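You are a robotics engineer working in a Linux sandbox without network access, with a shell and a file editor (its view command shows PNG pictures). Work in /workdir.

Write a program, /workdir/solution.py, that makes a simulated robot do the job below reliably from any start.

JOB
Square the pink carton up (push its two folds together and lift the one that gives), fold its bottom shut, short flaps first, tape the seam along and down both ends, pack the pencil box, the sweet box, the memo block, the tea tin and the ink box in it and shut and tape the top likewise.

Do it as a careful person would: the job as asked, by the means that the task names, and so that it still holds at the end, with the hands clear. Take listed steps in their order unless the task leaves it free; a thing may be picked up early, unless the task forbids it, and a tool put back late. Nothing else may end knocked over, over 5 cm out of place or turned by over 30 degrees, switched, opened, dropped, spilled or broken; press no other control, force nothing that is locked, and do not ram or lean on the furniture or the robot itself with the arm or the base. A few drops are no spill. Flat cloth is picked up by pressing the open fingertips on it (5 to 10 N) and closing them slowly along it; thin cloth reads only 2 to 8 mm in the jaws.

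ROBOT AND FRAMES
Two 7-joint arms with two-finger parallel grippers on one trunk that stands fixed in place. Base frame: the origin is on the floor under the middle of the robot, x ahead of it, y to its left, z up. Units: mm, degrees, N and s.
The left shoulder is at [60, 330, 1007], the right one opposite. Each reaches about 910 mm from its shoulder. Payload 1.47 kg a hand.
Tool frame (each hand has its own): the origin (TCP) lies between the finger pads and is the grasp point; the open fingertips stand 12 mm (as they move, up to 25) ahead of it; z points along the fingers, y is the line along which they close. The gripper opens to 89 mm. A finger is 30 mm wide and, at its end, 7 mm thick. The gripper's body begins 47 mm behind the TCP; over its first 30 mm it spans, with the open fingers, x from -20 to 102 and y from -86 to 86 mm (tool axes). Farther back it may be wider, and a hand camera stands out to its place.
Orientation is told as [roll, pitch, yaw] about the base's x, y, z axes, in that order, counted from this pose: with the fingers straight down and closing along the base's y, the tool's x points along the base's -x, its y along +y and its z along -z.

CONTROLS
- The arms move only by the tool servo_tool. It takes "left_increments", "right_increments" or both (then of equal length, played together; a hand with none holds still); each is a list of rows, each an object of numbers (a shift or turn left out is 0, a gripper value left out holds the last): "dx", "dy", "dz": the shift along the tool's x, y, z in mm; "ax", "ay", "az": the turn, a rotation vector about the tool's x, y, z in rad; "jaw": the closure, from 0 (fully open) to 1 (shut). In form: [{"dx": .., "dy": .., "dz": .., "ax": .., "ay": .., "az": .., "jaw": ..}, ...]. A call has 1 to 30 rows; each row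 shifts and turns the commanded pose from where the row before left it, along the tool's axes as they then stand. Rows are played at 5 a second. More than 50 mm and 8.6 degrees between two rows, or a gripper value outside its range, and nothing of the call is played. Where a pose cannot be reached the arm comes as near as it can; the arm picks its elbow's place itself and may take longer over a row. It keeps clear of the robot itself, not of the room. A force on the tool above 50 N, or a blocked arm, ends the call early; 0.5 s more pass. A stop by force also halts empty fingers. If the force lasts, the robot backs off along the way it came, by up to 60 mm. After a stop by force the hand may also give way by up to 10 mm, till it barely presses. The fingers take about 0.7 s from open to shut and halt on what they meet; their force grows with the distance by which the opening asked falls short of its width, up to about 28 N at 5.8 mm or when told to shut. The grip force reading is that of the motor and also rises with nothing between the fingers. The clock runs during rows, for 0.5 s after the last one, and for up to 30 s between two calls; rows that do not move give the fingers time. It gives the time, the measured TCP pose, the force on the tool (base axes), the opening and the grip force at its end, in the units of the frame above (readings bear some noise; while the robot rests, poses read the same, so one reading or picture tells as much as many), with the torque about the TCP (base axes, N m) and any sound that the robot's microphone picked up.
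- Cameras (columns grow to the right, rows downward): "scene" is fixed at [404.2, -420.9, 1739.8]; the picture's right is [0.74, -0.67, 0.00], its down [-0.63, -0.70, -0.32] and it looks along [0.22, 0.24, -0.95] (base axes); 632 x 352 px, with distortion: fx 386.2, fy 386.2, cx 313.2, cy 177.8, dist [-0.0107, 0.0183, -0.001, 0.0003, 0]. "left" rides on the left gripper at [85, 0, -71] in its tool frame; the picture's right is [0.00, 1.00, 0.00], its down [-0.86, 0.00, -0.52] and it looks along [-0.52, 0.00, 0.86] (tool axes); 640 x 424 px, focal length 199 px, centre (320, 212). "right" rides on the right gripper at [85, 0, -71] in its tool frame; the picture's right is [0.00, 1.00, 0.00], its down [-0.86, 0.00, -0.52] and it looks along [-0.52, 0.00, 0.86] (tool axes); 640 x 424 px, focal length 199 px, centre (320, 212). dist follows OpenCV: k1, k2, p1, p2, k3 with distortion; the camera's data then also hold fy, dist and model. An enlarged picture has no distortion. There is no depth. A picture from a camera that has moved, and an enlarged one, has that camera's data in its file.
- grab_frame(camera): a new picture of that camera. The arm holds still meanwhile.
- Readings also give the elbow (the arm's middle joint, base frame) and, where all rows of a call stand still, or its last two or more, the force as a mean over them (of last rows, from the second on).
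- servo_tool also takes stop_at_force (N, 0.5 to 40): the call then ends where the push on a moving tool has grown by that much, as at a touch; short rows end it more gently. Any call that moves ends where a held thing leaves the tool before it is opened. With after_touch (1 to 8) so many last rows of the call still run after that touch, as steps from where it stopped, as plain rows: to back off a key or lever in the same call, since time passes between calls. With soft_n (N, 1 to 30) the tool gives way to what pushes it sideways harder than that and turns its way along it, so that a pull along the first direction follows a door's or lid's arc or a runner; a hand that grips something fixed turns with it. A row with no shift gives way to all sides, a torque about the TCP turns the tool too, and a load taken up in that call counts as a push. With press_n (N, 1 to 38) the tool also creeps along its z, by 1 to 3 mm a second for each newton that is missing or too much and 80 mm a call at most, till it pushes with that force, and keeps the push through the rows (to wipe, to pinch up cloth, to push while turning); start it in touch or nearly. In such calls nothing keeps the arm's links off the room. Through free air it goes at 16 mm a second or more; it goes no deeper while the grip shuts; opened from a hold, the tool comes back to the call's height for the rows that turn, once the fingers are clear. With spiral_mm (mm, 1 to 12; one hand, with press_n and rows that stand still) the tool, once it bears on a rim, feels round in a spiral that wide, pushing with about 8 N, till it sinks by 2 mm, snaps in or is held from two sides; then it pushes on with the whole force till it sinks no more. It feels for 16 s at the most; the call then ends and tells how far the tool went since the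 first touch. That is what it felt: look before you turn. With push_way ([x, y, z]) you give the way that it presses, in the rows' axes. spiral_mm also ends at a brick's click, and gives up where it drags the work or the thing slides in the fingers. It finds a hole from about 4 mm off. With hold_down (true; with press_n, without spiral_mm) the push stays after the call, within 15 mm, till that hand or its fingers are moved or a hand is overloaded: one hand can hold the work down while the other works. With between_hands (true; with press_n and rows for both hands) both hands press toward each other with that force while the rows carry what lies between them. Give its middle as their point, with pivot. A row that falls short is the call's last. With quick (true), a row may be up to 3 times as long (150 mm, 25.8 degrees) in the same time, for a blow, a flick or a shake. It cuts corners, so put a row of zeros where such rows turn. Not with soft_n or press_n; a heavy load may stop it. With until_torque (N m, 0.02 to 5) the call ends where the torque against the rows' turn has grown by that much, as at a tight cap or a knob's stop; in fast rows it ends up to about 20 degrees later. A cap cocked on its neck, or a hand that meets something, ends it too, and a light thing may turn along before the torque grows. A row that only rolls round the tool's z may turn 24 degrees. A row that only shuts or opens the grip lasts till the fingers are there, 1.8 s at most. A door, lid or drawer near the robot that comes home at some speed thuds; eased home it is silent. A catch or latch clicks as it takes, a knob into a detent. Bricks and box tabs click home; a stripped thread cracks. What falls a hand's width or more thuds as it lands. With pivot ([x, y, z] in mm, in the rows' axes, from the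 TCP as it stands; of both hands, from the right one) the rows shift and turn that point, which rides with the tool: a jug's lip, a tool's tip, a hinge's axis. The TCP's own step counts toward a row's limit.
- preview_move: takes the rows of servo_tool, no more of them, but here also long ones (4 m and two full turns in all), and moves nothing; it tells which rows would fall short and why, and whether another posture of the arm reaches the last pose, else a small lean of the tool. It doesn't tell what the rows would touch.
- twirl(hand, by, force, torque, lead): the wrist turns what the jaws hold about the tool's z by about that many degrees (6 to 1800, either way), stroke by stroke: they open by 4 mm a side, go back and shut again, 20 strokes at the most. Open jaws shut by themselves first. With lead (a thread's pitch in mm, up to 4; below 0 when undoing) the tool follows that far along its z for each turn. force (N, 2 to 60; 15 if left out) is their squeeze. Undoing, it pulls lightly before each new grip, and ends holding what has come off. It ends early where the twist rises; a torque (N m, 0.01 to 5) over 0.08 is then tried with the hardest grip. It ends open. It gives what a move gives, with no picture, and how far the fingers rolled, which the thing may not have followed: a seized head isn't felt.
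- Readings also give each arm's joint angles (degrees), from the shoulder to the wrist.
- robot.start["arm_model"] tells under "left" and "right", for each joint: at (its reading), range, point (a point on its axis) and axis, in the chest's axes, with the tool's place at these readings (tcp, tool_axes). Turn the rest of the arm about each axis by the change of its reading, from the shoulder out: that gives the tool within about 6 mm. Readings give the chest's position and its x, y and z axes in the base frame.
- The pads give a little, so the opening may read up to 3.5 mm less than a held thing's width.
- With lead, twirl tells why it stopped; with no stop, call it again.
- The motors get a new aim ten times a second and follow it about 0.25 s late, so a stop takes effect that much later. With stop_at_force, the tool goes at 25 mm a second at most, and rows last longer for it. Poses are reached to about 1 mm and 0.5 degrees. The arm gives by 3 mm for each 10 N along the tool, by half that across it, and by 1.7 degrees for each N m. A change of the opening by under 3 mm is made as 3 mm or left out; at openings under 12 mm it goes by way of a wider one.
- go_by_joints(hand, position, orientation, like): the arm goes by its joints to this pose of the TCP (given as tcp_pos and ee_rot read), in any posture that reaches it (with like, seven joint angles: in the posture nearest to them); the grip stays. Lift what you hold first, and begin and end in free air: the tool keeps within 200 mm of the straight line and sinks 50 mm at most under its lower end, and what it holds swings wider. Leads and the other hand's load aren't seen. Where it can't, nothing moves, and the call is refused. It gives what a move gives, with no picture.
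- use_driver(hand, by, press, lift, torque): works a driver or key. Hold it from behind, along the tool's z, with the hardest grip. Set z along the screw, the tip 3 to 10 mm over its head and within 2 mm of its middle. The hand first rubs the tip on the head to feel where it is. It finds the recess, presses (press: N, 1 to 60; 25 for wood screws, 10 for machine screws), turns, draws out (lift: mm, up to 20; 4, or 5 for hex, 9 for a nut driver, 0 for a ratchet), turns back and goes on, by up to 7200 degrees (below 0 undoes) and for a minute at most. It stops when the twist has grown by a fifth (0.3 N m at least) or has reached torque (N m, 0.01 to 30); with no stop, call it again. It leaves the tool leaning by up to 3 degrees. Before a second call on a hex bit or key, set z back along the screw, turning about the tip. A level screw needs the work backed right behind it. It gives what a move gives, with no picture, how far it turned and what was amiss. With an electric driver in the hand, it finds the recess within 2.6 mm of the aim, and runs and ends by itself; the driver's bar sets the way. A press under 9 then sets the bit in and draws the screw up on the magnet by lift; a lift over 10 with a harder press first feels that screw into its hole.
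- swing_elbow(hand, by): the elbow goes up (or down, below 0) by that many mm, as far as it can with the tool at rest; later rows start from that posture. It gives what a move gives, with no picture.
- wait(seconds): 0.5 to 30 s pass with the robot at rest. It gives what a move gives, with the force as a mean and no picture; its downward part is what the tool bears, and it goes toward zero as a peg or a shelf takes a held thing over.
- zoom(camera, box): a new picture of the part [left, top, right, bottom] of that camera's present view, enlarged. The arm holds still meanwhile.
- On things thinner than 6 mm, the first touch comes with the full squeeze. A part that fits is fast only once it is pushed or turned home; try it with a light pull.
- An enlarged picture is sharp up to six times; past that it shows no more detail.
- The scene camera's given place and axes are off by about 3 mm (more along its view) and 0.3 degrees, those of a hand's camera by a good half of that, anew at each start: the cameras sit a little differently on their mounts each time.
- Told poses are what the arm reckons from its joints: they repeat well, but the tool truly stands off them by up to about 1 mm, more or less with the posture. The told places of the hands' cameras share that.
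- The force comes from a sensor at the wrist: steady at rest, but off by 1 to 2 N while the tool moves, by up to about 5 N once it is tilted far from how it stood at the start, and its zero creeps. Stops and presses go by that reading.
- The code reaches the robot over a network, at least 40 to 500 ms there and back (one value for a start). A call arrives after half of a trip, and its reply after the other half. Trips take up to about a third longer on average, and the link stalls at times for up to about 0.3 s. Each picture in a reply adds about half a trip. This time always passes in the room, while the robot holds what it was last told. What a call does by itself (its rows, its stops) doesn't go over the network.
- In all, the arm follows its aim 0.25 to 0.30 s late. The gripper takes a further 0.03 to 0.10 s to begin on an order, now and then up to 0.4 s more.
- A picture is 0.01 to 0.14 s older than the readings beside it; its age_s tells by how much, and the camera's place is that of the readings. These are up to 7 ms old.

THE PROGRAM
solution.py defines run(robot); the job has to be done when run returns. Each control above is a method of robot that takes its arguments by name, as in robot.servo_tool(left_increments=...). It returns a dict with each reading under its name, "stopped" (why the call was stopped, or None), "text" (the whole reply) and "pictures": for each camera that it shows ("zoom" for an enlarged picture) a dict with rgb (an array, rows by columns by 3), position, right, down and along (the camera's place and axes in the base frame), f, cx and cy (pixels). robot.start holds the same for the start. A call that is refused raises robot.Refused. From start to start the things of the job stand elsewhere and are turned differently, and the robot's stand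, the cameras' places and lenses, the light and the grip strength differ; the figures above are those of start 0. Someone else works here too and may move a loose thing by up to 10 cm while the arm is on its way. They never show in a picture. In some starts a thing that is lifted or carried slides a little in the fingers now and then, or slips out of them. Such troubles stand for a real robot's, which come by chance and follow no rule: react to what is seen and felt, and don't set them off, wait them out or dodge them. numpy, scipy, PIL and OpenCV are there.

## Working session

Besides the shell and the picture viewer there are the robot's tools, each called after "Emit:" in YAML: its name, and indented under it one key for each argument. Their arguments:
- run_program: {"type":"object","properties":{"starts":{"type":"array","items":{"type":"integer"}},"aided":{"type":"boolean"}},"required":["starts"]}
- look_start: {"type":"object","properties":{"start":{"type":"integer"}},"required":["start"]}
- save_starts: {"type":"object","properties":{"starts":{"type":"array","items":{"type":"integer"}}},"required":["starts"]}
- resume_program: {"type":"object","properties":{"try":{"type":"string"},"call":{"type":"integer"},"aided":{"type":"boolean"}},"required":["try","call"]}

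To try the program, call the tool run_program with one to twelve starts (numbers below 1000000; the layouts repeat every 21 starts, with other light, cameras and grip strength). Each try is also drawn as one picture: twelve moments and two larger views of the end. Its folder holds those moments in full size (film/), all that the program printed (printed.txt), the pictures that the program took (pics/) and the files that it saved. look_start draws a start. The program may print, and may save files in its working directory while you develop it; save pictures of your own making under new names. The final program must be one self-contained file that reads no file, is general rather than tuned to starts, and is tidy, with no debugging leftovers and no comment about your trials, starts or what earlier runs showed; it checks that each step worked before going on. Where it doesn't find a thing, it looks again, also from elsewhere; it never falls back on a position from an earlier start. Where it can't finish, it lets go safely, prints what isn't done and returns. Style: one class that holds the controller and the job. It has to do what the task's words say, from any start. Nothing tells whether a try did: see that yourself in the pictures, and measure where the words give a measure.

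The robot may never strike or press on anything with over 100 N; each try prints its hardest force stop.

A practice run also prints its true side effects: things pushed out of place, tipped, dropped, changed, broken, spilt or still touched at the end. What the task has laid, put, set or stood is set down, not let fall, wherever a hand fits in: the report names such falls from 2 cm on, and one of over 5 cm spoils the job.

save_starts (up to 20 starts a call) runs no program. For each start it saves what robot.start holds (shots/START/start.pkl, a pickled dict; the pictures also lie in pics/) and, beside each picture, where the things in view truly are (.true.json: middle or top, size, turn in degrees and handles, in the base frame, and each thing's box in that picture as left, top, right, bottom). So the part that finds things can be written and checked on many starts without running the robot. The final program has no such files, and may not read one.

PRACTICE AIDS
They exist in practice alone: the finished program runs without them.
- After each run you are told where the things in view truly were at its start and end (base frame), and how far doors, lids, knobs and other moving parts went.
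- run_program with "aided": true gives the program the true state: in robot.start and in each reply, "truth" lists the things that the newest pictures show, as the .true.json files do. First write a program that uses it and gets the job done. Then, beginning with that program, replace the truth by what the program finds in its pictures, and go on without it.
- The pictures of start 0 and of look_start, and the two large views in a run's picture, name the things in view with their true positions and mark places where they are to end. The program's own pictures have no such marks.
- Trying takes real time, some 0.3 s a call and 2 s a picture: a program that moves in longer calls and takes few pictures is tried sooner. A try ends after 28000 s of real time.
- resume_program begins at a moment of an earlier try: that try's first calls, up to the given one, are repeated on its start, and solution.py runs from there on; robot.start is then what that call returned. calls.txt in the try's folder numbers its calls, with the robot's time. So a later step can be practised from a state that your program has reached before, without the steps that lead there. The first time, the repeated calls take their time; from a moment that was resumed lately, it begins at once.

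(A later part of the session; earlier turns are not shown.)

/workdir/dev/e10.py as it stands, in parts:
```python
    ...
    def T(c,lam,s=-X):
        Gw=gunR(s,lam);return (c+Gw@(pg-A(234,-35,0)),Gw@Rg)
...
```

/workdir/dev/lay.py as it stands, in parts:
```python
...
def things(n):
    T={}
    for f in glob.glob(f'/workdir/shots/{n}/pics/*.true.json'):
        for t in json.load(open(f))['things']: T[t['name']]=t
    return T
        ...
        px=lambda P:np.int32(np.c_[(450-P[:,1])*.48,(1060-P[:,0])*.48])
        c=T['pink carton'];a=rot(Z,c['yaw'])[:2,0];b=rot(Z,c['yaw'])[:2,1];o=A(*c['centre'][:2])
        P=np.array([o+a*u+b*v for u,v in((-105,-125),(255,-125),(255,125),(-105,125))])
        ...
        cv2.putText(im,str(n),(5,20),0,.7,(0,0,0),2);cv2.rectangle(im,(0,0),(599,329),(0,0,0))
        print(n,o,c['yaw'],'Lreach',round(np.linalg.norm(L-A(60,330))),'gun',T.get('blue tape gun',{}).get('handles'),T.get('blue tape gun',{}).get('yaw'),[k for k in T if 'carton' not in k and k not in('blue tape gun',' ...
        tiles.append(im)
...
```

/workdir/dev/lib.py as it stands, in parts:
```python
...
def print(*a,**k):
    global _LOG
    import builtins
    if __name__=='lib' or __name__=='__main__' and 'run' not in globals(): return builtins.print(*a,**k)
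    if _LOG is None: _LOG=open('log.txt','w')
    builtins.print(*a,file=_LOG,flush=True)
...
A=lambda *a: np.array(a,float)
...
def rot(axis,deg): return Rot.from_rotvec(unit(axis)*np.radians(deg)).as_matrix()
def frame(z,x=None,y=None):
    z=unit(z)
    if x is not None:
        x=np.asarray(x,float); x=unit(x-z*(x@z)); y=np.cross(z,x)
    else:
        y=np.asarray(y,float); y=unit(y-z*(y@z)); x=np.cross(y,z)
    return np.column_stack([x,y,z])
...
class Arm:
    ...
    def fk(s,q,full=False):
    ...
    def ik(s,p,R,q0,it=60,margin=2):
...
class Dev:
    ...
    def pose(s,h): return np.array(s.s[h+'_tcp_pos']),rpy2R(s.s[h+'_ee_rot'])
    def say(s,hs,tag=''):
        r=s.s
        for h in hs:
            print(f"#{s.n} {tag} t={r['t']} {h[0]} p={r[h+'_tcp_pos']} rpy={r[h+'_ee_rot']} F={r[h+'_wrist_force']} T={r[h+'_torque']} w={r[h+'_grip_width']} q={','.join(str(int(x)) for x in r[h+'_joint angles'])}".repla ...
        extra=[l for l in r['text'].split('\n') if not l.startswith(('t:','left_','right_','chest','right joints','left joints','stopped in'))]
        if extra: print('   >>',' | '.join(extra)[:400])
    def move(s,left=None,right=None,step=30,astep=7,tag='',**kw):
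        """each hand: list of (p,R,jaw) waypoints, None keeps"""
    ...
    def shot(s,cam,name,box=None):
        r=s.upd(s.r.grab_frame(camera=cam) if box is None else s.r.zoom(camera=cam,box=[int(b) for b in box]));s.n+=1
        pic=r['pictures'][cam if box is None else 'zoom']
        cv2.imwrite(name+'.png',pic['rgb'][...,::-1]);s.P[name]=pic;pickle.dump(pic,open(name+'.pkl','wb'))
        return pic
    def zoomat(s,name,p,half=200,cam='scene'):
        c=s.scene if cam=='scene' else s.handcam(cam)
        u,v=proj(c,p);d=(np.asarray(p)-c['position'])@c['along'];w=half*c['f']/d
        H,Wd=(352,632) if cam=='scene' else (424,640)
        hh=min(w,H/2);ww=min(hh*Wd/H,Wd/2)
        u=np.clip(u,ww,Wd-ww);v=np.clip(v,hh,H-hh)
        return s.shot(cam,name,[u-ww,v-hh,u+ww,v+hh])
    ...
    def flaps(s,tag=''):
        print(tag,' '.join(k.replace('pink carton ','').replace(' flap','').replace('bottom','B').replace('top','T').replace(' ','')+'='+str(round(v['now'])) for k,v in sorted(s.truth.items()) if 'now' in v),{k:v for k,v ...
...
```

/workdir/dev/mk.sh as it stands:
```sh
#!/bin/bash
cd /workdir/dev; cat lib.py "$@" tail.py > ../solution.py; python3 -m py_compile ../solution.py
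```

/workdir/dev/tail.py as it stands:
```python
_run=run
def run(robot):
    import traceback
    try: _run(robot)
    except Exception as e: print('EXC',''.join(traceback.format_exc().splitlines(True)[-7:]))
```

```bash
cd /workdir && python3 - <<'EOF'
import re
s=open('dev/lay.py').read()
s=s.replace("c=T['pink carton'];a=rot(Z,c['yaw'])[:2,0];b=rot(Z,c['yaw'])[:2,1];o=A(*c['centre'][:2])","c=T['pink carton inside'];a=rot(Z,c['yaw'])[:2,0];b=rot(Z,c['yaw'])[:2,1];o=A(*(c.get('centre') or c['top'])[:2])+45*b")
open('dev/lay.py','w').write(s)
EOF
python3 dev/lay.py; python3 -c "
import sys;sys.path.insert(0,'dev')
from lay import *
print(things(4)['tea strainer'],things(10)['tea strainer'],things(4)['pink carton inside'])"
```

```text
0 [ 647.7 -245.9] -104.0 Lreach 767 gun None None []
1 [ 714.7 -222.9] -104.0 Lreach 810 gun None None []
2 [630.8 -36.3] -84.0 Lreach 608 gun None None []
3 [ 711.4 -155.8] -119.0 Lreach 805 gun None None []
4 [ 612.  -243.8] -73.0 Lreach 687 gun None None ['tea strainer']
5 [ 663.6 -131.3] -98.0 Lreach 707 gun [[588.0, -573.0, 769.0]] 11.0 []
6 [ 676.3 -226.4] -106.0 Lreach 783 gun None None []
7 [ 667.  -147.4] -88.0 Lreach 698 gun [[575.0, -544.0, 769.0]] 2.0 []
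8 [ 629.1 -255.6] -63.0 Lreach 698 gun None None []
9 [ 627.5 -195.4] -75.0 Lreach 671 gun None None []
10 [ 639.5 -138.3] -71.0 Lreach 643 gun None None ['tea strainer']
11 [ 688.1 -262.4] -117.0 Lreach 837 gun None None []
12 [ 631.8 -116.1] -85.0 Lreach 647 gun [[597.0, -523.0, 769.0]] 23.0 []
13 [615.  -99.6] -92.0 Lreach 637 gun None None []
14 [636.9 -93.6] -87.0 Lreach 644 gun None None []
15 [ 564.6 -295.7] -82.0 Lreach 699 gun [[607.0, -706.0, 769.0]] 11.0 []
16 [ 655.6 -215.3] -98.0 Lreach 744 gun None None []
17 [ 654.9 -162.4] -93.0 Lreach 705 gun None None []
18 [ 658.7 -244.5] -83.0 Lreach 737 gun [[623.0, -625.0, 769.0]] 14.0 []
19 [ 611.2 -232.4] -79.0 Lreach 687 gun None None []
{'name': 'tea strainer', 'centre': [700.0, 833.0, 765.0], 'size': [42.0, 42.0, 51.0], 'yaw': -90.0, 'tilt': 0, 'foot_top_z': [740.0, 791.0], 'box': [425, 238, 456, 268]} {'name': 'tea strainer', 'centre': [700.0, 933.0, 765.0], 'size': [42.0, 42.0, 51.0], 'yaw': -90.0, 'tilt': 0, 'foot_top_z': [740.0, 791.0], 'box': [427, 256, 456, 285]} {'name': 'pink carton inside', 'top': [569.0, -257.0, 818.0], 'size': [198.0, 138.0], 'yaw': -73.0}
```

View /workdir/m.png

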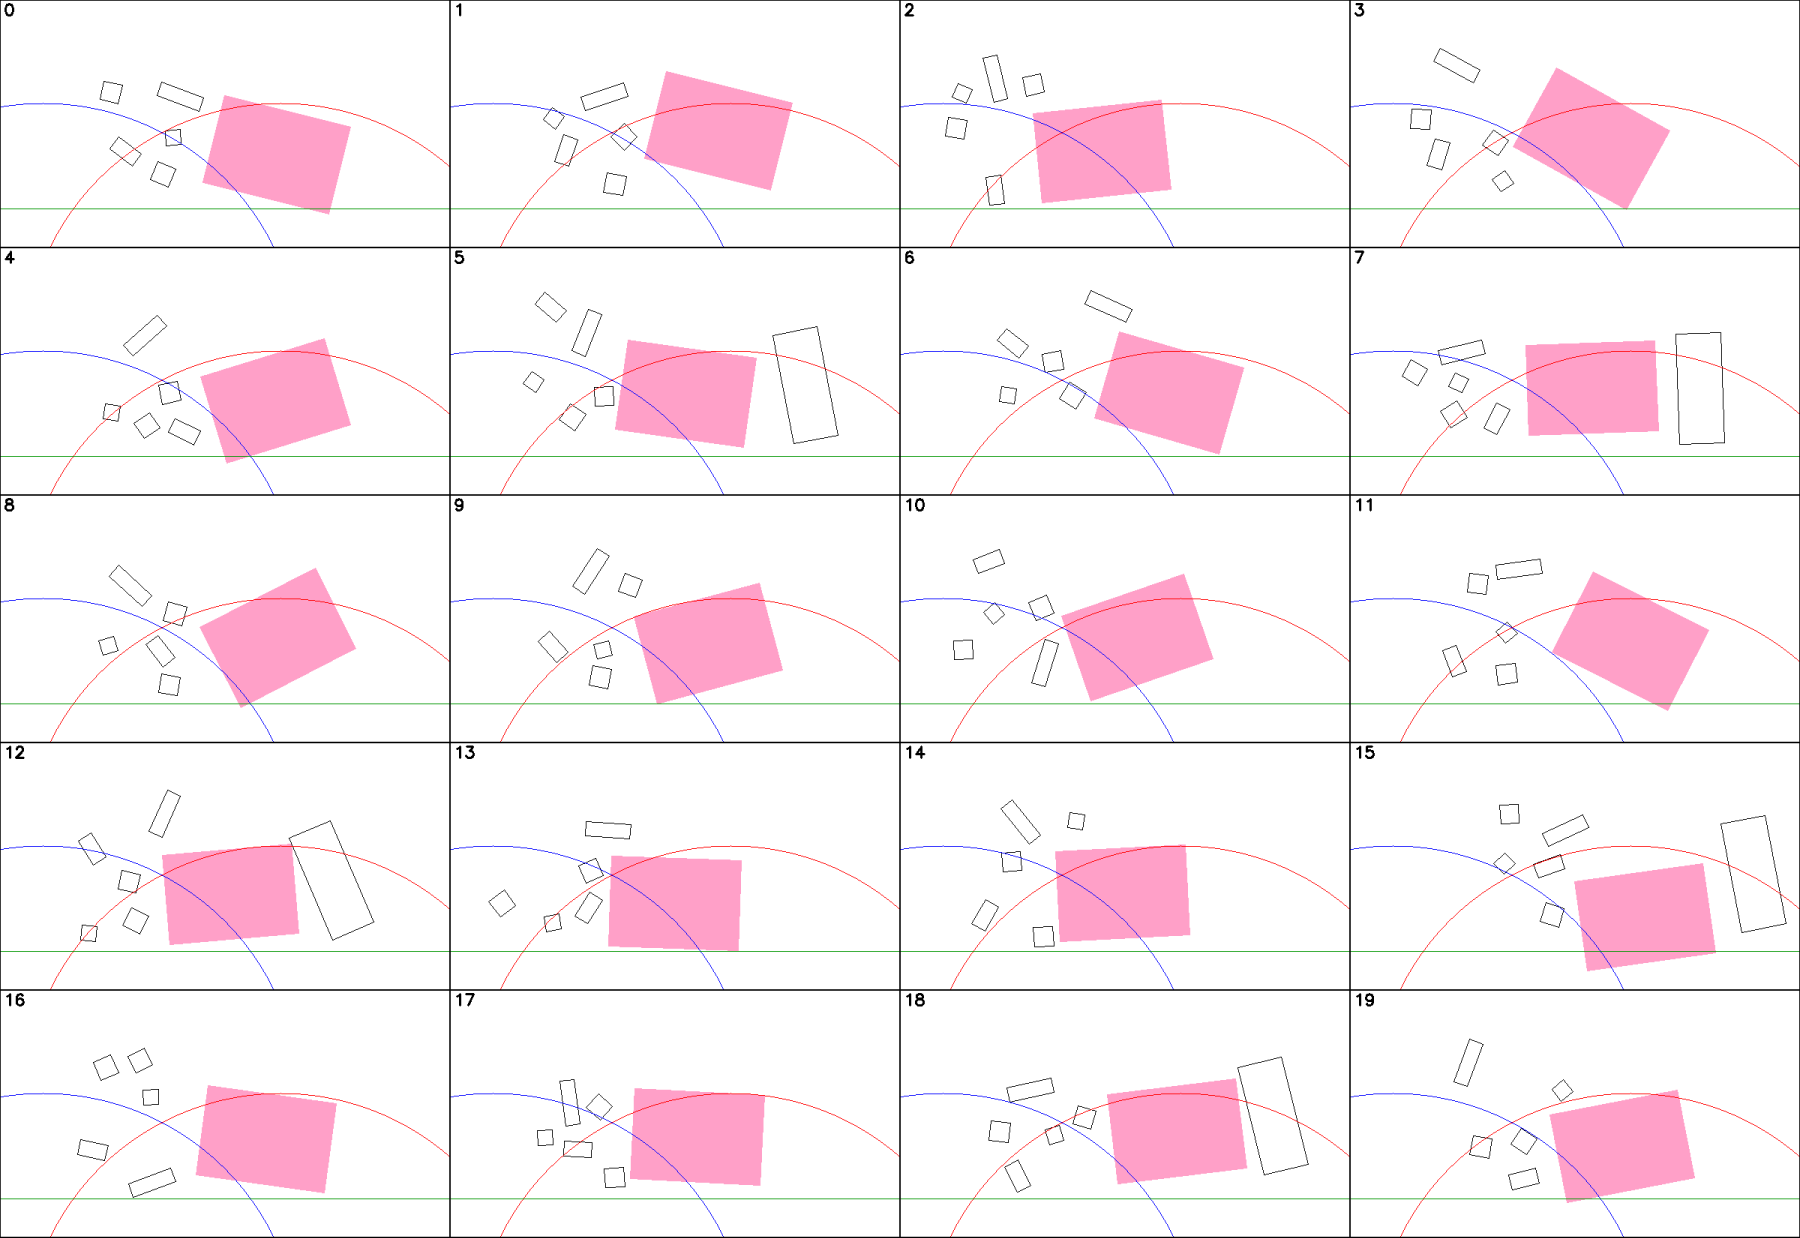

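```bash
cd /workdir && cat > dev/iktape.py <<'EOF'
import sys,pickle;sys.path.insert(0,'/workdir/dev')
from lib import *
st=pickle.load(open('/workdir/shots/2/start.pkl','rb'))
AR={h:Arm(st['arm_model'][h]) for h in('left','right')}
def gunR(s,lam):
    t=np.radians(lam);u=-np.cos(t)*Z-np.sin(t)*s;w=np.cross(Z,s);return np.column_stack([u,np.cross(w,u),w])
gam=np.radians(42);Rg=frame(A(np.sin(gam),0,-np.cos(gam)),x=X);pg=A(40,0,4)
def T(c,lam,s):
    Gw=gunR(s,lam);return (c+Gw@(pg-A(234,-35,0)),Gw@Rg)
def path(c,psi,H):
    s=rot(Z,psi)@X;o=A(c[0],c[1],H)
    return [T(o+s*k+Z*z,l,s) for k,z,l in((-135,-50,3),(-117,-50,3),(-117,12,3),(-60,12,15),(0,12,30),(60,12,42),(117,12,52),(117,-50,52),(140,-50,52),(117,-50,35))]
if __name__=='__main__':
  for psi in (90,105,120,135,150,165,180):
    for x in (570,600,630):
        row=[]
        for y in (0,-60,-120,-180):
            worst=0;Q=[]
            for H in(915,843):
                q=A(-40,30,38,90,30,70,60)
                for p,R in path((x,y),psi,H):
                    q,e=AR['right'].ik(p,R,q,it=100,margin=5);worst=max(worst,e);Q.append(q)
            Q=np.array(Q);row.append(f'e{worst:3.0f} q4 {Q[:,3].min():3.0f}..{Q[:,3].max():3.0f} q6 {Q[:,5].min():3.0f}..{Q[:,5].max():3.0f}')
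        print(psi,x,' | '.join(row))
EOF
python3 dev/iktape.py
```

```text
90 570 e409 q4  28..132 q6 -85.. 97 | e194 q4  33..137 q6 -82..109 | e276 q4  41..143 q6   1..110 | e 27 q4  77..142 q6   1.. 84
90 600 e238 q4  27..128 q6 -84.. 94 | e432 q4  28..132 q6 -82..107 | e204 q4  36..135 q6 -84..104 | e 81 q4  71..139 q6  -3.. 84
90 630 e232 q4  24..107 q6 -79..-34 | e302 q4  32..129 q6 -87.. 94 | e155 q4  48..131 q6 -82..122 | e135 q4  64..139 q6  -6..103
105 570 e224 q4  37..129 q6 -82..107 | e109 q4  72..138 q6  -5.. 88 | e  7 q4  91..135 q6   1.. 64 | e  0 q4 106..138 q6   9.. 53
105 600 e 87 q4  50..128 q6  -2.. 99 | e113 q4  68..135 q6  -6.. 88 | e  5 q4  87..133 q6  -3.. 63 | e  0 q4 103..135 q6   4.. 52
105 630 e111 q4  51..124 q6  -3.. 96 | e 88 q4  64..128 q6  -4.. 88 | e  4 q4  83..128 q6  -3.. 63 | e  0 q4 100..131 q6   2.. 47
120 570 e  0 q4  89..127 q6  -2.. 58 | e  0 q4 105..133 q6   4.. 43 | e  0 q4 118..138 q6   6.. 34 | e  0 q4 117..141 q6   5.. 38
120 600 e  0 q4  86..122 q6   0.. 55 | e  0 q4 104..127 q6   4.. 40 | e  0 q4 113..136 q6   1.. 29 | e  0 q4 112..139 q6  -1.. 34
120 630 e  0 q4  83..116 q6   3.. 52 | e  0 q4 100..123 q6   4.. 37 | e  0 q4 107..131 q6   0.. 28 | e  0 q4 106..137 q6  -3.. 32
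135 570 e  0 q4 105..132 q6  -2.. 29 | e  0 q4 107..138 q6  -4.. 34 | e  0 q4 107..142 q6  -3.. 40 | e  0 q4 105..150 q6 -23.. 46
135 600 e  0 q4  98..125 q6   1.. 30 | e  0 q4 100..136 q6  -6.. 34 | e  0 q4 100..141 q6 -18.. 39 | e  0 q4  99..148 q6 -15.. 44
135 630 e  0 q4  91..124 q6  -2.. 31 | e  0 q4  93..131 q6 -62.. 35 | e  0 q4  93..141 q6 -16.. 39 | e  0 q4  92..146 q6 -80.. 44
150 570 e  0 q4  91..142 q6 -21.. 40 | e  0 q4  93..146 q6 -16.. 45 | e  0 q4  93..153 q6  -2.. 51 | e  0 q4  91..164 q6   7.. 56
150 600 e  2 q4  82..144 q6 -19.. 42 | e  0 q4  85..149 q6 -38.. 46 | e  0 q4  85..149 q6  -1.. 51 | e  0 q4  83..157 q6   8.. 56
150 630 e  0 q4  73..140 q6 -42.. 45 | e  0 q4  75..145 q6 -75.. 49 | e  0 q4  76..143 q6  -2.. 53 | e  0 q4  74..153 q6   7.. 58
165 570 e  0 q4  73..146 q6   2.. 55 | e  0 q4  75..159 q6  15.. 58 | e  0 q4  76..172 q6  23.. 63 | e 31 q4  74..176 q6 -90.. 68
165 600 e  0 q4  60..143 q6   3.. 59 | e  0 q4  64..156 q6  16.. 62 | e  0 q4  65..168 q6  27.. 66 | e 19 q4  63..175 q6 -90.. 71
165 630 e  0 q4  40..142 q6   4.. 67 | e  0 q4  47..153 q6  16.. 68 | e  0 q4  48..164 q6  28.. 71 | e  0 q4  45..174 q6  39.. 76
180 570 e  0 q4  41..168 q6  37.. 75 | e  0 q4  49..175 q6  24.. 76 | e  0 q4  52..174 q6 -39.. 79 | e 59 q4  50..174 q6  61..173
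180 600 e310 q4   2..165 q6  36..128 | e334 q4  15..176 q6  47..136 | e347 q4  19..176 q6   8..143 | e368 q4  17..170 q6  59..121
180 630 e 30 q4  26..169 q6 -35.. 80 | e340 q4  16..176 q6 -25..131 | e352 q4   7..171 q6  -6..141 | e 25 q4  33..174 q6 -19.. 84
```

```bash
cd /workdir && cat dev/e6.py dev/e7.py; for r in 008 009 010 011 012; do echo == $r; cut -c1-210 runs/${r}_start7/log.txt | head -50; done 2>/dev/null | head -150
```

```text
def run(robot):
    d=Dev(robot);d.verbose=False
    O=A(667,-148,740);a=rot(Z,-88)@X;b=np.cross(Z,a)
    Rl=frame(-Z,x=-a);Rr=frame(-Z,x=a)
    P=lambda u,v,z:O+u*a+v*b+z*Z
    def rep(n):
        d.shot('right',n);s=d.s
        if n[0]!='t': d.shot('scene','s'+n)
        print('>',n,round((d.pose('left')[0]-O)@a,1),round((d.pose('right')[0]-O)@a,1),d.pose('right')[0][2],s['left_wrist_force'],s['right_wrist_force'],d.truth['pink carton back wall']['now'],d.truth['pink carton']['tilt'],d.truth['pink carton']['centre'],s['stopped'])
    uL,uR=-127.6,261
    d.move(right=(P(uR-26,0,25.5),Rr),left=(P(uL+26,0,25.5),Rl),step=3);rep('tp')
    for th,pre in ((6,24),(10,16),(15,9),(22,4),(32,2),(45,1),(60,0)):
        t=np.radians(th)
        d.move(right=(P(uR-pre-150*(1-np.cos(t)),0,25.5+150*(np.sin(t)-np.sin(np.radians(2)))),Rr),left=(P(uL+pre,0,25.5),Rl),step=5);rep(f't{th}')
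    Rl2=frame(-Z*np.cos(.52)+a*np.sin(.52),x=-a)
    corner=P(uL+16,0,19)
    d.move(left=(corner-Rl2@A(-16,0,24),Rl2));rep('lean')
    for th in (75,90,100):
        t=np.radians(th)
        d.move(right=(P(uR+4-150*(1-np.cos(t)),0,25.5+150*(np.sin(t))-18),Rr),step=8);rep(f't{th}')
    d.move(right=(P(uR-150+30,0,25.5+132),Rr),step=8);rep('rel')
    d.move(right=(P(uR,0,300),Rr),left=(P(-200,0,200),Rl2));rep('away')
    d.wait(10);rep('late');d.flaps()
    d.zoomat('s',P(0,0,80))
def run(robot):
    d=Dev(robot);d.verbose=False
    O=A(665,-127,740);a=rot(Z,-89)@X;b=np.cross(Z,a)
    Rr=frame(-Z,x=a)
    P=lambda u,v,z:O+u*a+v*b+z*Z
    def rep(n,pic=False):
        d.shot('right',n);s=d.s
        if pic: d.zoomat('s'+n,P(0,0,80),250)
        print('>',n,s['left_wrist_force'],s['right_wrist_force'],s['stopped'],end=' ');d.flaps()
    Rl=frame(-Z+1.4*b,x=Z)
    tip=lambda p,R,z=25,x=-16:p-R@A(x,0,z)
    d.verbose=True
    d.move(left=[(P(-200,-250,220),frame(-Z,x=b)),(P(10,-250,150),Rl,.6),(tip(P(10,-200,30),Rl),Rl),(tip(P(10,-116,12),Rl),Rl)])
    d.move(left=(tip(P(10,-116,-8),Rl),Rl),step=3,stop_at_force=4)
    d.move(left=(d.pose('left')[0]-8*Z,Rl));rep('press',True)
    d.verbose=False
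    C=lambda th:P(105+150*np.cos(np.radians(th))+16,0,150*np.sin(np.radians(th))+24-14)
    d.move(right=[(C(45)+25*a+50*Z,Rr),(C(45)+25*a,Rr)])
    for top in (120,135,150):
        d.move(right=[(C(t),Rr) for t in range(50,top+1,5)],step=15);rep(f'o{top}',True)
        d.move(right=[(C(t),Rr) for t in range(top,45,-5)],step=15);rep(f'r{top}')
    d.move(right=(C(45)+25*a+150*Z,Rr));rep('end',True)
== 008
p1 -127.64092781642512 261.2515504553382 765.2 [-0.5, 4.6, -0.4] [0.5, -4.5, -0.4] 178.0 0
   !! left off by 5.1 mm 0.2 deg
   !! right off by 4.4 mm 0.4 deg
p2 -127.71992720110553 261.3479995883698 765.5 [-0.6, 6.5, -0.5] [0.6, -6.2, -0.4] 178.0 0
   !! left off by 6.6 mm 0.4 deg
   !! right off by 6.8 mm 0.4 deg
p3 -127.21325188825548 261.74426596950724 765.3 [-0.7, 8.2, -0.4] [0.8, -8.1, -0.2] 178.0 0
   !! left off by 8.3 mm 0.6 deg
   !! right off by 8.7 mm 0.6 deg
p4 -126.79953575876685 261.6443268868053 765.6 [-1.0, 10.9, -0.3] [0.8, -10.5, -0.1] 178.0 0
   !! left off by 10.0 mm 0.7 deg
   !! right off by 10.9 mm 0.9 deg
p5 -126.48924866165036 261.84769500187934 765.7 [-1.1, 12.9, 0.5] [0.9, -12.8, -0.4] 178.0 0
   !! left off by 12.0 mm 1.0 deg
   !! right off by 13.3 mm 1.1 deg
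p6 -126.24749110020355 262.23000158433575 766.2 [-1.6, 15.5, 1.0] [1.2, -15.5, -0.2] 178.0 0
   !! left off by 13.8 mm 1.1 deg
   !! right off by 15.4 mm 1.2 deg
p7 -126.13708216849089 262.3334306167079 766.6 [-1.8, 17.2, 1.8] [0.9, -16.9, -0.1] 178.0 0
   !! left off by 15.7 mm 1.3 deg
   !! right off by 17.5 mm 1.5 deg
p8 -125.91975425473582 262.42638980006933 766.9 [-2.1, 20.1, 2.4] [1.3, -19.8, -0.2] 178.0 0
   !! right off by 17.3 mm 1.5 deg
z2 -125.91975425473582 262.23000158433575 768.6 [-2.0, 20.0, 2.3] [1.3, -19.7, 0.0] 178.0 0
   !! right off by 17.4 mm 1.5 deg
z4 -126.01620338776746 262.32645071736744 770.5 [-1.9, 20.0, 2.4] [1.3, -19.7, 0.1] 178.0 1
   !! right off by 17.3 mm 1.5 deg
z7 -126.01620338776746 262.2230216849953 773.6 [-1.8, 20.0, 2.5] [1.4, -19.2, 0.1] 178.0 1
   !! right off by 17.3 mm 1.5 deg
z10 -125.91626430506557 262.2160417856548 776.2 [-1.7, 19.9, 2.2] [1.4, -19.0, 0.2] 178.0 2
   !! right off by 17.1 mm 1.5 deg
z15 -126.01271343809722 262.0336133686022 781.5 [-1.6, 19.9, 2.2] [1.2, -18.5, 0.4] 178.0 2
   !! right off by 16.8 mm 1.5 deg
z20 -125.91277435539531 261.7337961204965 786.6 [-1.7, 19.9, 2.2] [1.4, -19.0, 0.7] 178.0 3
== 009
   !! left off by 15.3 mm 1.4 deg
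   !! right off by 17.3 mm 1.4 deg
> p8 -125.85820461840666 262.23000158433575 765.8 [-1.3, 18.9, 2.2] [1.3, -18.6, -0.2] 178.0 0
   !! left off by 21.0 mm 2.1 deg
   !! right off by 23.7 mm 2.0 deg
> p11 -125.28871021149212 262.6227780158029 766.2 [-3.2, 26.8, 3.8] [1.6, -25.5, 0.4] 177.8 0
   !! left off by 26.5 mm 2.5 deg
   !! right off by 30.0 mm 2.6 deg
> p14 -124.52631753851425 262.90863546522763 766.8 [-4.4, 33.0, 5.9] [1.5, -32.0, 0.2] 177.7 0
   !! left off by 30.2 mm 2.9 deg
   !! right off by 34.3 mm 3.0 deg
> p16 -123.87433379724902 263.21543261267385 767.0 [-4.6, 37.9, 6.7] [1.7, -36.4, 0.8] 177.7 0
   !! left off by 34.0 mm 3.7 deg
   !! right off by 38.8 mm 3.5 deg
> p18 -123.75345501652562 263.71163807651317 767.4 [-0.4, 1.1, 0.5] [-0.7, -0.6, -0.2] 177.6 0
   !! left off by 36.2 mm 3.7 deg
   !! right off by 45.4 mm 4.3 deg
> p20 -120.8190526637324 266.27166478039004 766.3 [-0.2, 0.6, 1.3] [-0.3, -0.1, -0.5] 178.0 0
   !! right off by 27.8 mm 3.1 deg
> z3 -138.20591413839398 248.65224613555705 771.3 [-3.3, 24.2, 6.5] [2.6, -28.1, 0.6] 175.9 0
   !! right off by 27.2 mm 3.1 deg
> z7 -138.40230235412756 248.04563174000506 775.0 [-3.1, 24.4, 6.4] [2.9, -27.8, 1.4] 174.3 0
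   !! right off by 26.4 mm 3.0 deg
> z15 -138.60218051953134 247.25309897773036 783.6 [-3.6, 25.0, 6.8] [2.6, -26.7, 1.8] 171.2 0
   !! right off by 27.3 mm 3.1 deg
   !! left off by 38.7 mm 3.4 deg
> lz3 -122.7829348210681 264.8899673709146 766.6 [-0.9, 44.4, 6.0] [2.3, -40.4, 1.0] 177.8 0
   !! left off by 37.5 mm 3.4 deg
> lz7 -121.22229894421028 266.07527656465646 766.2 [-1.1, 42.2, 1.3] [2.3, -40.4, 1.2] 178.0 0
   !! left off by 36.3 mm 3.3 deg
> lz15 -120.36123664626585 267.0362779453028 764.3 [-1.6, 40.8, 0.5] [1.8, -40.1, 0.2] 176.6 2
== 010
   !! left off by 24.5 mm 2.4 deg
   !! right off by 27.8 mm 2.4 deg
> tp -124.9 262.7 766.8 [-4.2, 29.0, 5.5] [1.1, -28.4, 0.6] 177.8 0 [671.0, -142.0, 742.0] None
   !! left off by 22.5 mm 2.2 deg
   !! right off by 25.8 mm 2.4 deg
> t6 -124.9 261.9 777.5 [-0.9, 26.3, 3.9] [1.7, -26.2, 0.9] 173.6 0 [671.0, -142.0, 742.0] None
   !! left off by 15.8 mm 1.3 deg
   !! right off by 16.9 mm 1.6 deg
> t10 -126.6 259.5 787.9 [0.2, 17.5, 2.1] [1.3, -17.9, 1.4] 169.6 0 [669.0, -141.0, 742.0] None
   !! left off by 9.5 mm 0.8 deg
   !! right off by 10.3 mm 1.0 deg
> t15 -127.4 257.1 799.3 [-0.1, 11.6, 0.4] [0.8, -11.3, 0.6] 165.4 0 [668.0, -140.0, 742.0] None
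   !! left off by 6.5 mm 0.5 deg
   !! right off by 7.5 mm 0.7 deg
> t22 -129.5 253.5 817.2 [-0.4, 8.2, -0.2] [0.1, -8.2, 0.6] 165.6 3 [667.0, -139.0, 747.0] None
   !! left off by 7.9 mm 0.6 deg
   !! right off by 9.3 mm 0.9 deg
> t32 -132.9 245.4 841.3 [-0.6, 9.3, -0.3] [0.7, -10.0, 1.8] 165.6 7 [667.0, -134.0, 755.0] None
> t45 -129.5 219.2 867.7 [0.2, 4.2, -1.5] [0.0, -3.7, 1.0] 134.6 0 [666.0, -140.0, 742.0] None
> t60 -129.6 188.0 891.7 [0.0, 3.8, -1.5] [-0.4, -3.3, 2.0] 118.9 0 [666.0, -141.0, 742.0] None
> lean -137.1 186.1 890.6 [0.2, 2.4, -1.2] [0.1, -2.0, 0.4] 113.6 5 [666.0, -140.0, 751.0] None
> t75 -136.3 153.9 893.2 [0.0, 2.1, -1.3] [0.0, -1.6, 0.4] 99.7 5 [666.0, -141.0, 751.0] None
> t90 -136.6 115.0 898.2 [-0.1, 2.2, -1.3] [0.1, -1.7, 0.5] 84.7 5 [666.0, -141.0, 752.0] None
> t100 -139.4 92.5 895.9 [0.1, 5.9, -0.7] [-0.2, -5.4, 1.1] 75.6 6 [667.0, -138.0, 752.0] None
> rel -136.7 140.4 897.2 [0.1, 1.2, -0.7] [0.2, -0.6, 0.1] 95.2 4 [666.0, -142.0, 753.0] None
> away -199.7 260.5 1039.8 [0.2, 0.3, 0.0] [-0.1, 0.3, 0.3] 134.3 0 [665.0, -127.0, 742.0] None
> late -199.7 260.6 1039.8 [0.1, 0.3, 0.1] [0.0, 0.4, -0.1] 134.3 0 [665.0, -127.0, 742.0] None
 backB=0 backT=0 backwall=134 frontB=0 frontT=0 leftB=0 leftT=0 leftwall=46 rightB=0 rightT=0 rightwall=46 {'centre': [665.0, -127.0, 742.0], 'yaw': -89.0, 'tilt': 0}
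== 011
#1  t=63.6 l p=[554.2 -99.3 774.3] rpy=[-0.3 44.8 -179.2] F=[-0.8 0.0 0.1] T=[0.0 -0.06 0.05] w=71.2 q=-105,-45,145,104,-56,14,108 
#2  t=65.6 l p=[554.5 -99.2 764.0] rpy=[0.0 44.9 -179.0] F=[-0.5 0.5 0.8] T=[-0.04 -0.01 0.01] w=71.2 q=-104,-47,144,103,-56,13,109 stopped in row 7 (left hand): the force on th
   !! left off by 9.4 mm 0.1 deg
#3  t=66.4 l p=[554.8 -99.6 763.2] rpy=[0.1 45.1 -178.9] F=[-1.9 1.5 6.9] T=[0.07 0.01 0.05] w=72.0 q=-104,-48,144,103,-56,13,110 
   !! left off by 4.2 mm 0.1 deg
> press [-1.9, 1.5, 6.9] [-0.1, 0.1, 0.2] None
 backB=0 backT=0 backwall=153 frontB=0 frontT=0 leftB=2 leftT=0 leftwall=27 rightB=0 rightwall=27 {'centre': [689.0, -140.0, 742.0], 'yaw': -100.0, 'tilt': 0}
> o120 [-1.7, 1.3, 6.7] [0.1, 0.1, 0.1] None
 backB=0 backT=0 backwall=153 frontB=0 frontT=0 leftB=2 leftT=0 leftwall=27 rightB=0 rightT=0 rightwall=27 {'centre': [689.0, -140.0, 742.0], 'yaw': -100.0, 'tilt': 0}
> r120 [-1.9, 1.6, 6.8] [0.0, 0.5, 0.2] None
 backB=0 backT=0 backwall=153 frontB=0 frontT=0 leftB=2 leftT=0 leftwall=27 rightB=0 rightT=0 rightwall=27 {'centre': [689.0, -140.0, 742.0], 'yaw': -100.0, 'tilt': 0}
> o135 [-2.1, 1.4, 7.2] [0.0, 0.2, 0.2] None
 backB=0 backT=0 backwall=153 frontB=0 frontT=0 leftB=2 leftT=0 leftwall=27 rightB=0 rightT=0 rightwall=27 {'centre': [689.0, -140.0, 742.0], 'yaw': -100.0, 'tilt': 0}
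> r135 [-1.7, 1.5, 6.7] [-0.1, 0.4, 0.0] None
 backB=0 backT=0 backwall=153 frontB=0 frontT=0 leftB=2 leftT=0 leftwall=27 rightB=0 rightT=0 rightwall=27 {'centre': [689.0, -141.0, 742.0], 'yaw': -100.0, 'tilt': 0}
> o150 [-1.7, 1.5, 6.8] [-0.2, 0.3, 0.5] None
 backB=0 backT=0 backwall=154 frontB=0 frontT=0 leftB=2 leftT=0 leftwall=26 rightB=0 rightT=0 rightwall=26 {'centre': [689.0, -141.0, 742.0], 'yaw': -100.0, 'tilt': 0}
> r150 [-2.1, 1.7, 7.1] [0.3, 0.4, -0.2] None
 backB=0 backT=0 backwall=153 frontB=0 frontT=0 leftB=2 leftT=0 leftwall=27 rightB=0 rightT=0 rightwall=27 {'centre': [689.0, -141.0, 742.0], 'yaw': -100.0, 'tilt': 0}
> end [-1.2, 1.3, 6.4] [0.0, 0.4, 0.0] None
 backB=0 backT=0 backwall=153 frontB=0 frontT=0 leftB=2 leftT=0 leftwall=27 rightB=0 rightT=0 rightwall=27 {'centre': [689.0, -141.0, 742.0], 'yaw': -100.0, 'tilt': 0}
== 012
#1  t=63.7 l p=[538.0 -139.3 780.0] rpy=[0.2 54.5 -178.9] F=[-0.8 0.1 -0.3] T=[-0.02 -0.07 0.01] w=35.2 q=-100,-48,147,99,-70,24,126 
#2  t=65.5 l p=[538.3 -139.8 769.7] rpy=[0.2 54.6 -178.9] F=[0.0 0.1 0.7] T=[0.0 -0.03 0.01] w=35.2 q=-100,-50,146,98,-70,23,127 stopped in row 6 (left hand): the force on th
   !! left off by 10.2 mm 0.2 deg
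#3  t=66.3 l p=[538.6 -140.1 769.3] rpy=[0.3 54.6 -178.7] F=[-3.4 1.9 11.7] T=[0.11 -0.07 0.09] w=35.6 q=-100,-51,146,98,-70,23,127 
   !! left off by 7.6 mm 0.2 deg
> press [-3.4, 1.9, 11.7] [0.0, 0.2, 0.2] None
 backB=0 backT=0 backwall=134 frontB=0 frontT=0 leftB=0 leftT=0 leftwall=46 rightB=0 rightwall=46 {'centre': [665.0, -127.0, 742.0], 'yaw': -89.0, 'tilt': 0}
> o120 [-2.7, 1.7, 11.6] [0.0, -0.5, 1.0] None
 backB=2 backT=0 backwall=56 frontB=0 frontT=0 leftB=0 leftT=0 leftwall=46 rightB=0 rightT=0 rightwall=124 {'centre': [666.0, -127.0, 742.0], 'yaw': -89.0, 'tilt': 0}
> r120 [-2.4, 1.4, 11.4] [0.0, 0.2, 0.0] None
 backB=2 backT=0 backwall=69 frontB=0 frontT=0 leftB=0 leftT=0 leftwall=111 rightB=0 rightT=0 rightwall=111 {'centre': [666.0, -127.0, 742.0], 'yaw': -89.0, 'tilt': 0}
   !! right off by 11.0 mm 0.4 deg
> o135 [-0.8, 3.1, 10.7] [-2.4, -9.9, 13.5] None
 backB=2 backT=0 backwall=45 frontB=0 frontT=0 leftB=0 leftT=0 leftwall=111 rightB=0 rightT=0 rightwall=135 {'centre': [668.0, -122.0, 742.0], 'yaw': -88.0, 'tilt': 0}
> r135 [-0.8, 3.2, 11.1] [0.0, 0.0, 0.2] None
 backB=2 backT=0 backwall=69 frontB=0 frontT=0 leftB=0 leftT=0 leftwall=111 rightB=0 rightT=0 rightwall=111 {'centre': [668.0, -122.0, 742.0], 'yaw': -88.0, 'tilt': 0}
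   !! right off by 25.9 mm 2.9 deg
> o150 [0.1, 4.4, 11.1] [11.0, -9.8, 23.8] None
 backB=2 backT=0 backwall=45 frontB=0 frontT=0 leftB=0 leftT=0 leftwall=111 rightB=0 rightT=0 rightwall=135 {'centre': [675.0, -90.0, 742.0], 'yaw': -79.0, 'tilt': 0}
   !! right off by 195.1 mm 0.2 deg
> r150 [-0.8, 1.1, 2.3] [0.3, -0.4, 0.7] stopped in row 5 (right hand): the held thing left the tool; the commanded pose is now the measured one
 backB=2 backT=0 backwall=54 frontB=0 frontT=0 leftB=0 leftT=0 leftwall=111 rightB=0 rightT=0 rightwall=126 {'centre': [674.0, -89.0, 742.0], 'yaw': -79.0, 'tilt': 0}
> end [-0.2, 0.8, 2.2] [-0.1, 0.3, -0.1] None
 backB=2 backT=0 backwall=92 frontB=0 frontT=0 leftB=0 leftT=0 leftwall=88 rightB=0 rightT=0 rightwall=88 {'centre': [675.0, -89.0, 742.0], 'yaw': -79.0, 'tilt': 0}
```

```bash
cd /workdir
cat > dev/seeds.py <<'EOF'
import sys,pickle;sys.path.insert(0,'/workdir/dev')
from lib import *
st=pickle.load(open('/workdir/shots/2/start.pkl','rb'))
AR={h:Arm(st['arm_model'][h]) for h in('left','right')}
def dense(path,step=40,ast=12):
    out=[path[0]]
    for (p,R),(p2,R2) in zip(path,path[1:]):
        rv=Rot.from_matrix(R.T@R2).as_rotvec();n=int(max(1,np.linalg.norm(p2-p)/step,np.degrees(np.linalg.norm(rv))/ast))
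        out+=[(p+(p2-p)*k/n,R@Rot.from_rotvec(rv*k/n).as_matrix()) for k in range(1,n+1)]
    return out
def seeds(h,path,n=40,show=5,tag=''):
    arm=AR[h];rng=np.random.default_rng(0);res=[];D=dense([(w[0],w[1]) for w in path])
    for i in range(n):
        q0=A(rng.uniform(-70,70),rng.uniform(-20,70),rng.uniform(-60,60),rng.uniform(50,140),rng.uniform(-150,150),rng.uniform(-60,120),rng.uniform(-160,160))
        q,e=arm.ik(*D[0],q0,it=100,margin=5)
        if e>1: continue
        Q=[];E=0;el=[]
        for p,R in D:
            q,e=arm.ik(p,R,q,margin=4);Q.append(q);E=max(E,e);el.append(arm.fk(q,True)[2][3])
        Q=np.array(Q);el=np.array(el);m=np.minimum(Q-arm.rng[:,0],arm.rng[:,1]-Q).min()
        res.append((E>1,-min(m,40)-min(np.abs(Q[:,5]).min(),30)-.05*min(el[:,2].min()-1007,250),E,m,Q,el))
    res.sort(key=lambda r:(r[0],r[1] if not r[0] else r[2]))
    print('==',h,tag,len(res))
    for r in res[:show]: print(f'e{r[2]:.0f} m{r[3]:.0f}',np.round(r[4][0]).astype(int).tolist(),'->',np.round(r[4][-1]).astype(int).tolist(),'q4',int(r[4][:,3].min()),int(r[4][:,3].max()),'q6',int(r[4][:,5].min()),int(r[4][:,5].max()),'elbow',r[5][0].astype(int))
    return res
EOF
cat > /tmp/t.py <<'EOF'
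import sys;sys.path.insert(0,'/workdir/dev')
from seeds import *
def sq(c,n,half,phi):
    R=frame(-n*np.cos(np.radians(30))-Z*np.sin(np.radians(30)),x=Z)
    ax=n if n[1]>0 else -n
    R=rot(ax,phi)@R
    return c+n*half-R@A(16,0,24),R
for h,n in(('left',Y),('right',-Y)):
    c=A(600,-40,815)
    seeds(h,[sq(c+150*Z,n,150,-45),sq(c,n,150,-45),sq(c,n,105,-45),sq(c+80*Z,n,105,0),sq(c+80*Z,n,105,45),sq(c+50*Z,n,105,45),sq(c+200*Z,n,150,45)],tag='flip')
    R=frame(-Z,x=n);R2=frame(-Z-.4*n,x=n)
    seeds(h,[(c+n*140+Z*100,R),(c+n*140-Z*50,R),(c+n*120+Z*190,R2),(c+n*60+Z*100,R2)],tag='vert')
EOF
python3 /tmp/t.py
```

```text
== left flip 34
e0 m36 [-71, 67, 86, 131, -2, 11, -125] -> [-41, 53, 62, 81, 23, 83, -56] q4 80 131 q6 -1 83 elbow [ 199  568 1118]
e0 m6 [-108, -53, 93, 126, 121, 103, -169] -> [-143, -64, 101, 77, 112, 141, -76] q4 76 127 q6 102 140 elbow [ 181  121 1181]
e0 m29 [-71, 76, 85, 129, -31, 13, -103] -> [-46, 64, 76, 82, 8, 80, -46] q4 81 129 q6 0 79 elbow [ 202  582 1073]
e0 m11 [-71, 96, 90, 125, -66, 28, -81] -> [-48, 83, 95, 81, -16, 81, -31] q4 81 124 q6 15 81 elbow [203 588 976]
e0 m8 [-67, 45, 83, 126, 55, 21, -167] -> [-34, 46, 48, 80, 35, 87, -62] q4 79 127 q6 0 87 elbow [ 189  504 1210]
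== left vert 18
e0 m62 [23, 25, 0, 92, 0, 63, 113] -> [16, 26, 10, 95, 20, 51, 103] q4 91 100 q6 43 64 elbow [ 217  262 1250]
e0 m61 [21, 25, 2, 92, -1, 63, 114] -> [13, 26, 13, 95, 18, 51, 104] q4 91 100 q6 43 64 elbow [ 218  266 1250]
e0 m63 [26, 25, -3, 92, 1, 63, 112] -> [18, 26, 7, 95, 21, 52, 102] q4 91 100 q6 43 65 elbow [ 215  258 1250]
e0 m66 [33, 25, -12, 92, 6, 63, 109] -> [26, 26, -2, 95, 26, 53, 99] q4 91 99 q6 43 66 elbow [ 210  245 1249]
e0 m54 [9, 26, 17, 92, -8, 63, 118] -> [1, 28, 28, 96, 9, 50, 109] q4 92 100 q6 44 63 elbow [ 228  287 1248]
== right flip 34
e0 m25 [-81, 64, 87, 129, 8, 22, -137] -> [-45, 52, 57, 76, 24, 93, -59] q4 76 129 q6 9 93 elbow [ 152 -584 1130]
e0 m4 [-120, -67, 87, 125, 126, 123, -168] -> [-153, -67, 98, 72, 113, 148, -79] q4 71 126 q6 121 148 elbow [ 239 -122 1122]
e0 m22 [98, -83, -92, 127, -33, 27, -107] -> [128, -67, -102, 77, 5, 89, -47] q4 76 127 q6 13 89 elbow [ 154 -610 1039]
e0 m18 [-81, 90, 90, 126, -44, 31, -100] -> [-53, 73, 84, 77, -2, 89, -42] q4 76 126 q6 18 89 elbow [ 155 -612 1006]
e0 m4 [-81, 104, 95, 124, -61, 41, -90] -> [-53, 84, 96, 77, -16, 91, -34] q4 76 124 q6 30 90 elbow [ 158 -603  941]
== right vert 20
e0 m70 [18, 20, -3, 100, 1, 60, 105] -> [11, 21, 7, 102, 23, 53, 93] q4 96 106 q6 40 67 elbow [ 202 -286 1264]
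e0 m68 [12, 20, 4, 100, -2, 60, 107] -> [4, 21, 14, 102, 20, 52, 95] q4 96 106 q6 40 67 elbow [ 204 -295 1264]
e0 m71 [22, 20, -7, 100, 3, 60, 104] -> [14, 21, 3, 102, 25, 54, 92] q4 96 106 q6 40 67 elbow [ 200 -281 1264]
e0 m71 [22, 20, -7, 100, 3, 60, 104] -> [14, 21, 3, 102, 25, 54, 92] q4 96 106 q6 40 67 elbow [ 200 -280 1264]
e0 m65 [7, 20, 10, 100, -4, 60, 108] -> [-2, 22, 21, 102, 17, 52, 97] q4 96 106 q6 40 66 elbow [ 207 -303 1264]
```

```bash
cd /workdir && cat > dev/f1.py <<'EOF'
T0=740.
sin=lambda t:np.sin(np.radians(t));cos=lambda t:np.cos(np.radians(t))
def at(p,R,x=0,z=24,y=0): return (np.asarray(p,float)-R@A(x,y,z),R)
class Dv(Dev):
    def rep(s,n,c=None,half=220):
        if c is None: s.shot('scene',n)
        else: s.zoomat(n,c,half)
        r=s.s;print('>',n,'FL',r['left_wrist_force'],'FR',r['right_wrist_force'],end=' ');s.flaps()
    def cart(s):
        t=s.truth['pink carton'];return A(*t['centre'][:2],T0),rot(Z,t['yaw'])@X
def square(d):
    O,a=d.cart();b=np.cross(Z,a)
    Rl=frame(-Z,x=-a);Rr=frame(-Z,x=a)
    P=lambda u,v,z:O+u*a+v*b+z*Z
    uL,uR=-121,251.7+16
    d.move(left=[(P(-150,0,220),Rl,.5),(P(uL-10,0,100),Rl),(P(uL-10,0,25.5),Rl)],right=[(P(280,0,220),Rr,.5),(P(uR+10,0,100),Rr),(P(uR+10,0,25.5),Rr)])
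    d.strict=False;d.verbose=False
    d.move(right=(P(uR-26,0,25.5),Rr),left=(P(uL+26,0,25.5),Rl),step=4);d.say(['left','right'],'pre')
    L=[];R=[]
    for th,pre in ((6,25),(10,21),(15,15),(22,10),(32,7),(45,5),(55,4)):
        R.append((P(uR-pre-150*(1-cos(th)),0,25.5+150*(sin(th)-sin(2))),Rr));L.append((P(uL+pre,0,25.5),Rl))
    d.move(left=L,right=R,step=5);d.rep('sqA',O)
    R=[(P(uR+k-150*(1-cos(th)),0,25.5+150*(sin(th)-sin(2))),Rr) for th,k in((45,0),(35,3),(25,10))]
    d.move(right=R,left=(P(uL,0,25.5),Rl),step=8)
    d.strict=True;d.verbose=True
    d.move(left=[(P(uL-10,0,25.5),Rl),(P(uL-10,0,200),Rl)]);d.rep('sqA2',O)
    O,a=d.cart();b=np.cross(Z,a)
    Ra=frame(-Z+1.4*b,x=Z)
    d.move(left=[(P(-150,-200,220),frame(-Z,x=b)),(P(10,-230,150),Ra,.6),at(P(10,-180,30),Ra,-16),at(P(10,-116,12),Ra,-16)])
    d.move(left=at(P(10,-116,-8),Ra,-16),step=3,stop_at_force=4)
    d.strict=False
    d.move(left=(d.pose('left')[0]-8*Z,Ra))
    C=lambda th:P(105+150*cos(th)+16,0,150*sin(th)+24-14)
    d.move(right=[(C(t),Rr) for t in range(35,121,5)],step=15);d.rep('sqB',O)
    d.move(right=[(C(100),Rr),(C(90)+20*a,Rr),(C(90)+60*a+120*Z,Rr)],step=15)
    d.move(left=[at(P(10,-116,12),Ra,-16),at(P(10,-200,40),Ra,-16),(P(-60,-260,220),Ra)]);d.rep('sqC',O)
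    d.strict=True
def run(robot):
    d=Dv(robot)
    d.move(left=(A(450,330,1020),frame(-Z,x=Y)),right=(A(450,-400,1020),frame(-Z,x=-Y)))
    d.rep('look');print(d.truth['blue tape gun'])
    square(d)
EOF
dev/mk.sh f1.py
```

```text
(no output)
```

Emit:
run_program:
  starts: [2]
  aided: true

```text
start 2: the program ran to its end; ended at 4 s after 1 calls; force stops 0; side effects: none; picture: runs/020_start2/film.png
truly, at the start (base frame, mm): pink carton middle [630.0, -36.0, 742.0], turned -84.0 degrees; pencil box middle [842.0, 185.0, 751.0], turned 14.0 degrees; pink carton inside top [586.0, -41.0, 818.0], turned -84.0 degrees; sweet box middle [531.0, 186.0, 753.0], turned 8.0 degrees; memo block middle [824.0, 79.0, 755.0], turned -78.0 degrees; tea tin middle [704.0, 294.0, 759.0], turned -9.0 degrees; ink box middle [801.0, 277.0, 760.0], turned -114.0 degrees; pink carton back bottom flap middle [558.0, -195.0, 751.0], turned to 0.0 degrees (shut 90.0, open 0.0); pink carton front bottom flap middle [542.0, -46.0, 742.0], turned to 0.0 degrees (shut 90.0, open 0.0); pink carton left bottom flap middle [543.0, -16.0, 748.0], turned to 0.0 degrees (shut 90.0, open 0.0); pink carton back wall middle [647.0, -185.0, 751.0], turned to 178.0 degrees (shut 90.0, open 0.0); pink carton left wall middle [627.0, -6.0, 748.0], turned to 2.0 degrees (shut 90.0, open 0.0); pink carton back top flap middle [735.0, -176.0, 751.0], turned to 0.0 degrees (shut 90.0, open 0.0); pink carton left top flap middle [711.0, 3.0, 748.0], turned to 0.0 degrees (shut 90.0, open 0.0); pink carton front top flap middle [719.0, -27.0, 742.0], turned to 0.0 degrees (shut 90.0, open 0.0)
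truly, at the end (base frame, mm): pink carton middle [630.0, -36.0, 742.0], turned -84.0 degrees; pencil box middle [842.0, 185.0, 751.0], turned 14.0 degrees; pink carton inside top [586.0, -41.0, 818.0], turned -84.0 degrees; sweet box middle [531.0, 186.0, 753.0], turned 8.0 degrees; memo block middle [824.0, 79.0, 755.0], turned -78.0 degrees; tea tin middle [704.0, 294.0, 759.0], turned -9.0 degrees; ink box middle [801.0, 277.0, 760.0], turned -114.0 degrees; pink carton back bottom flap middle [558.0, -195.0, 751.0], turned to 0.0 degrees (shut 90.0, open 0.0); pink carton back wall middle [647.0, -185.0, 751.0], turned to 178.0 degrees (shut 90.0, open 0.0); blue tape gun middle [689.0, -463.0, 769.0], turned 5.0 degrees; pink carton front bottom flap middle [542.0, -46.0, 742.0], turned to 0.0 degrees (shut 90.0, open 0.0); pink carton back top flap middle [735.0, -176.0, 751.0], turned to 0.0 degrees (shut 90.0, open 0.0); pink carton left bottom flap middle [543.0, -16.0, 748.0], turned to 0.0 degrees (shut 90.0, open 0.0)
truly, parts that move: pink carton back bottom flap turns from 90 (shut) to 0 (open) degrees: 0 at the start, 0 to 0 on the way, 0 at the end; pink carton front bottom flap turns from 90 (shut) to 0 (open) degrees: 0 at the start, 0 to 0 on the way, 0 at the end; pink carton left bottom flap turns from 90 (shut) to 0 (open) degrees: 0 at the start, 0 to 0 on the way, 0 at the end; pink carton back wall turns from 90 (shut) to 0 (open) degrees: 178 at the start, 178 to 178 on the way, 178 at the end; pink carton left wall turns from 90 (shut) to 0 (open) degrees: 2 at the start, 2 to 2 on the way, 2 at the end; pink carton back top flap turns from 90 (shut) to 0 (open) degrees: 0 at the start, 0 to 0 on the way, 0 at the end; pink carton left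 top flap turns from 90 (shut) to 0 (open) degrees: 0 at the start, 0 to 0 on the way, 0 at the end; pink carton front top flap turns from 90 (shut) to 0 (open) degrees: 0 at the start, 0 to 0 on the way, 0 at the end
```

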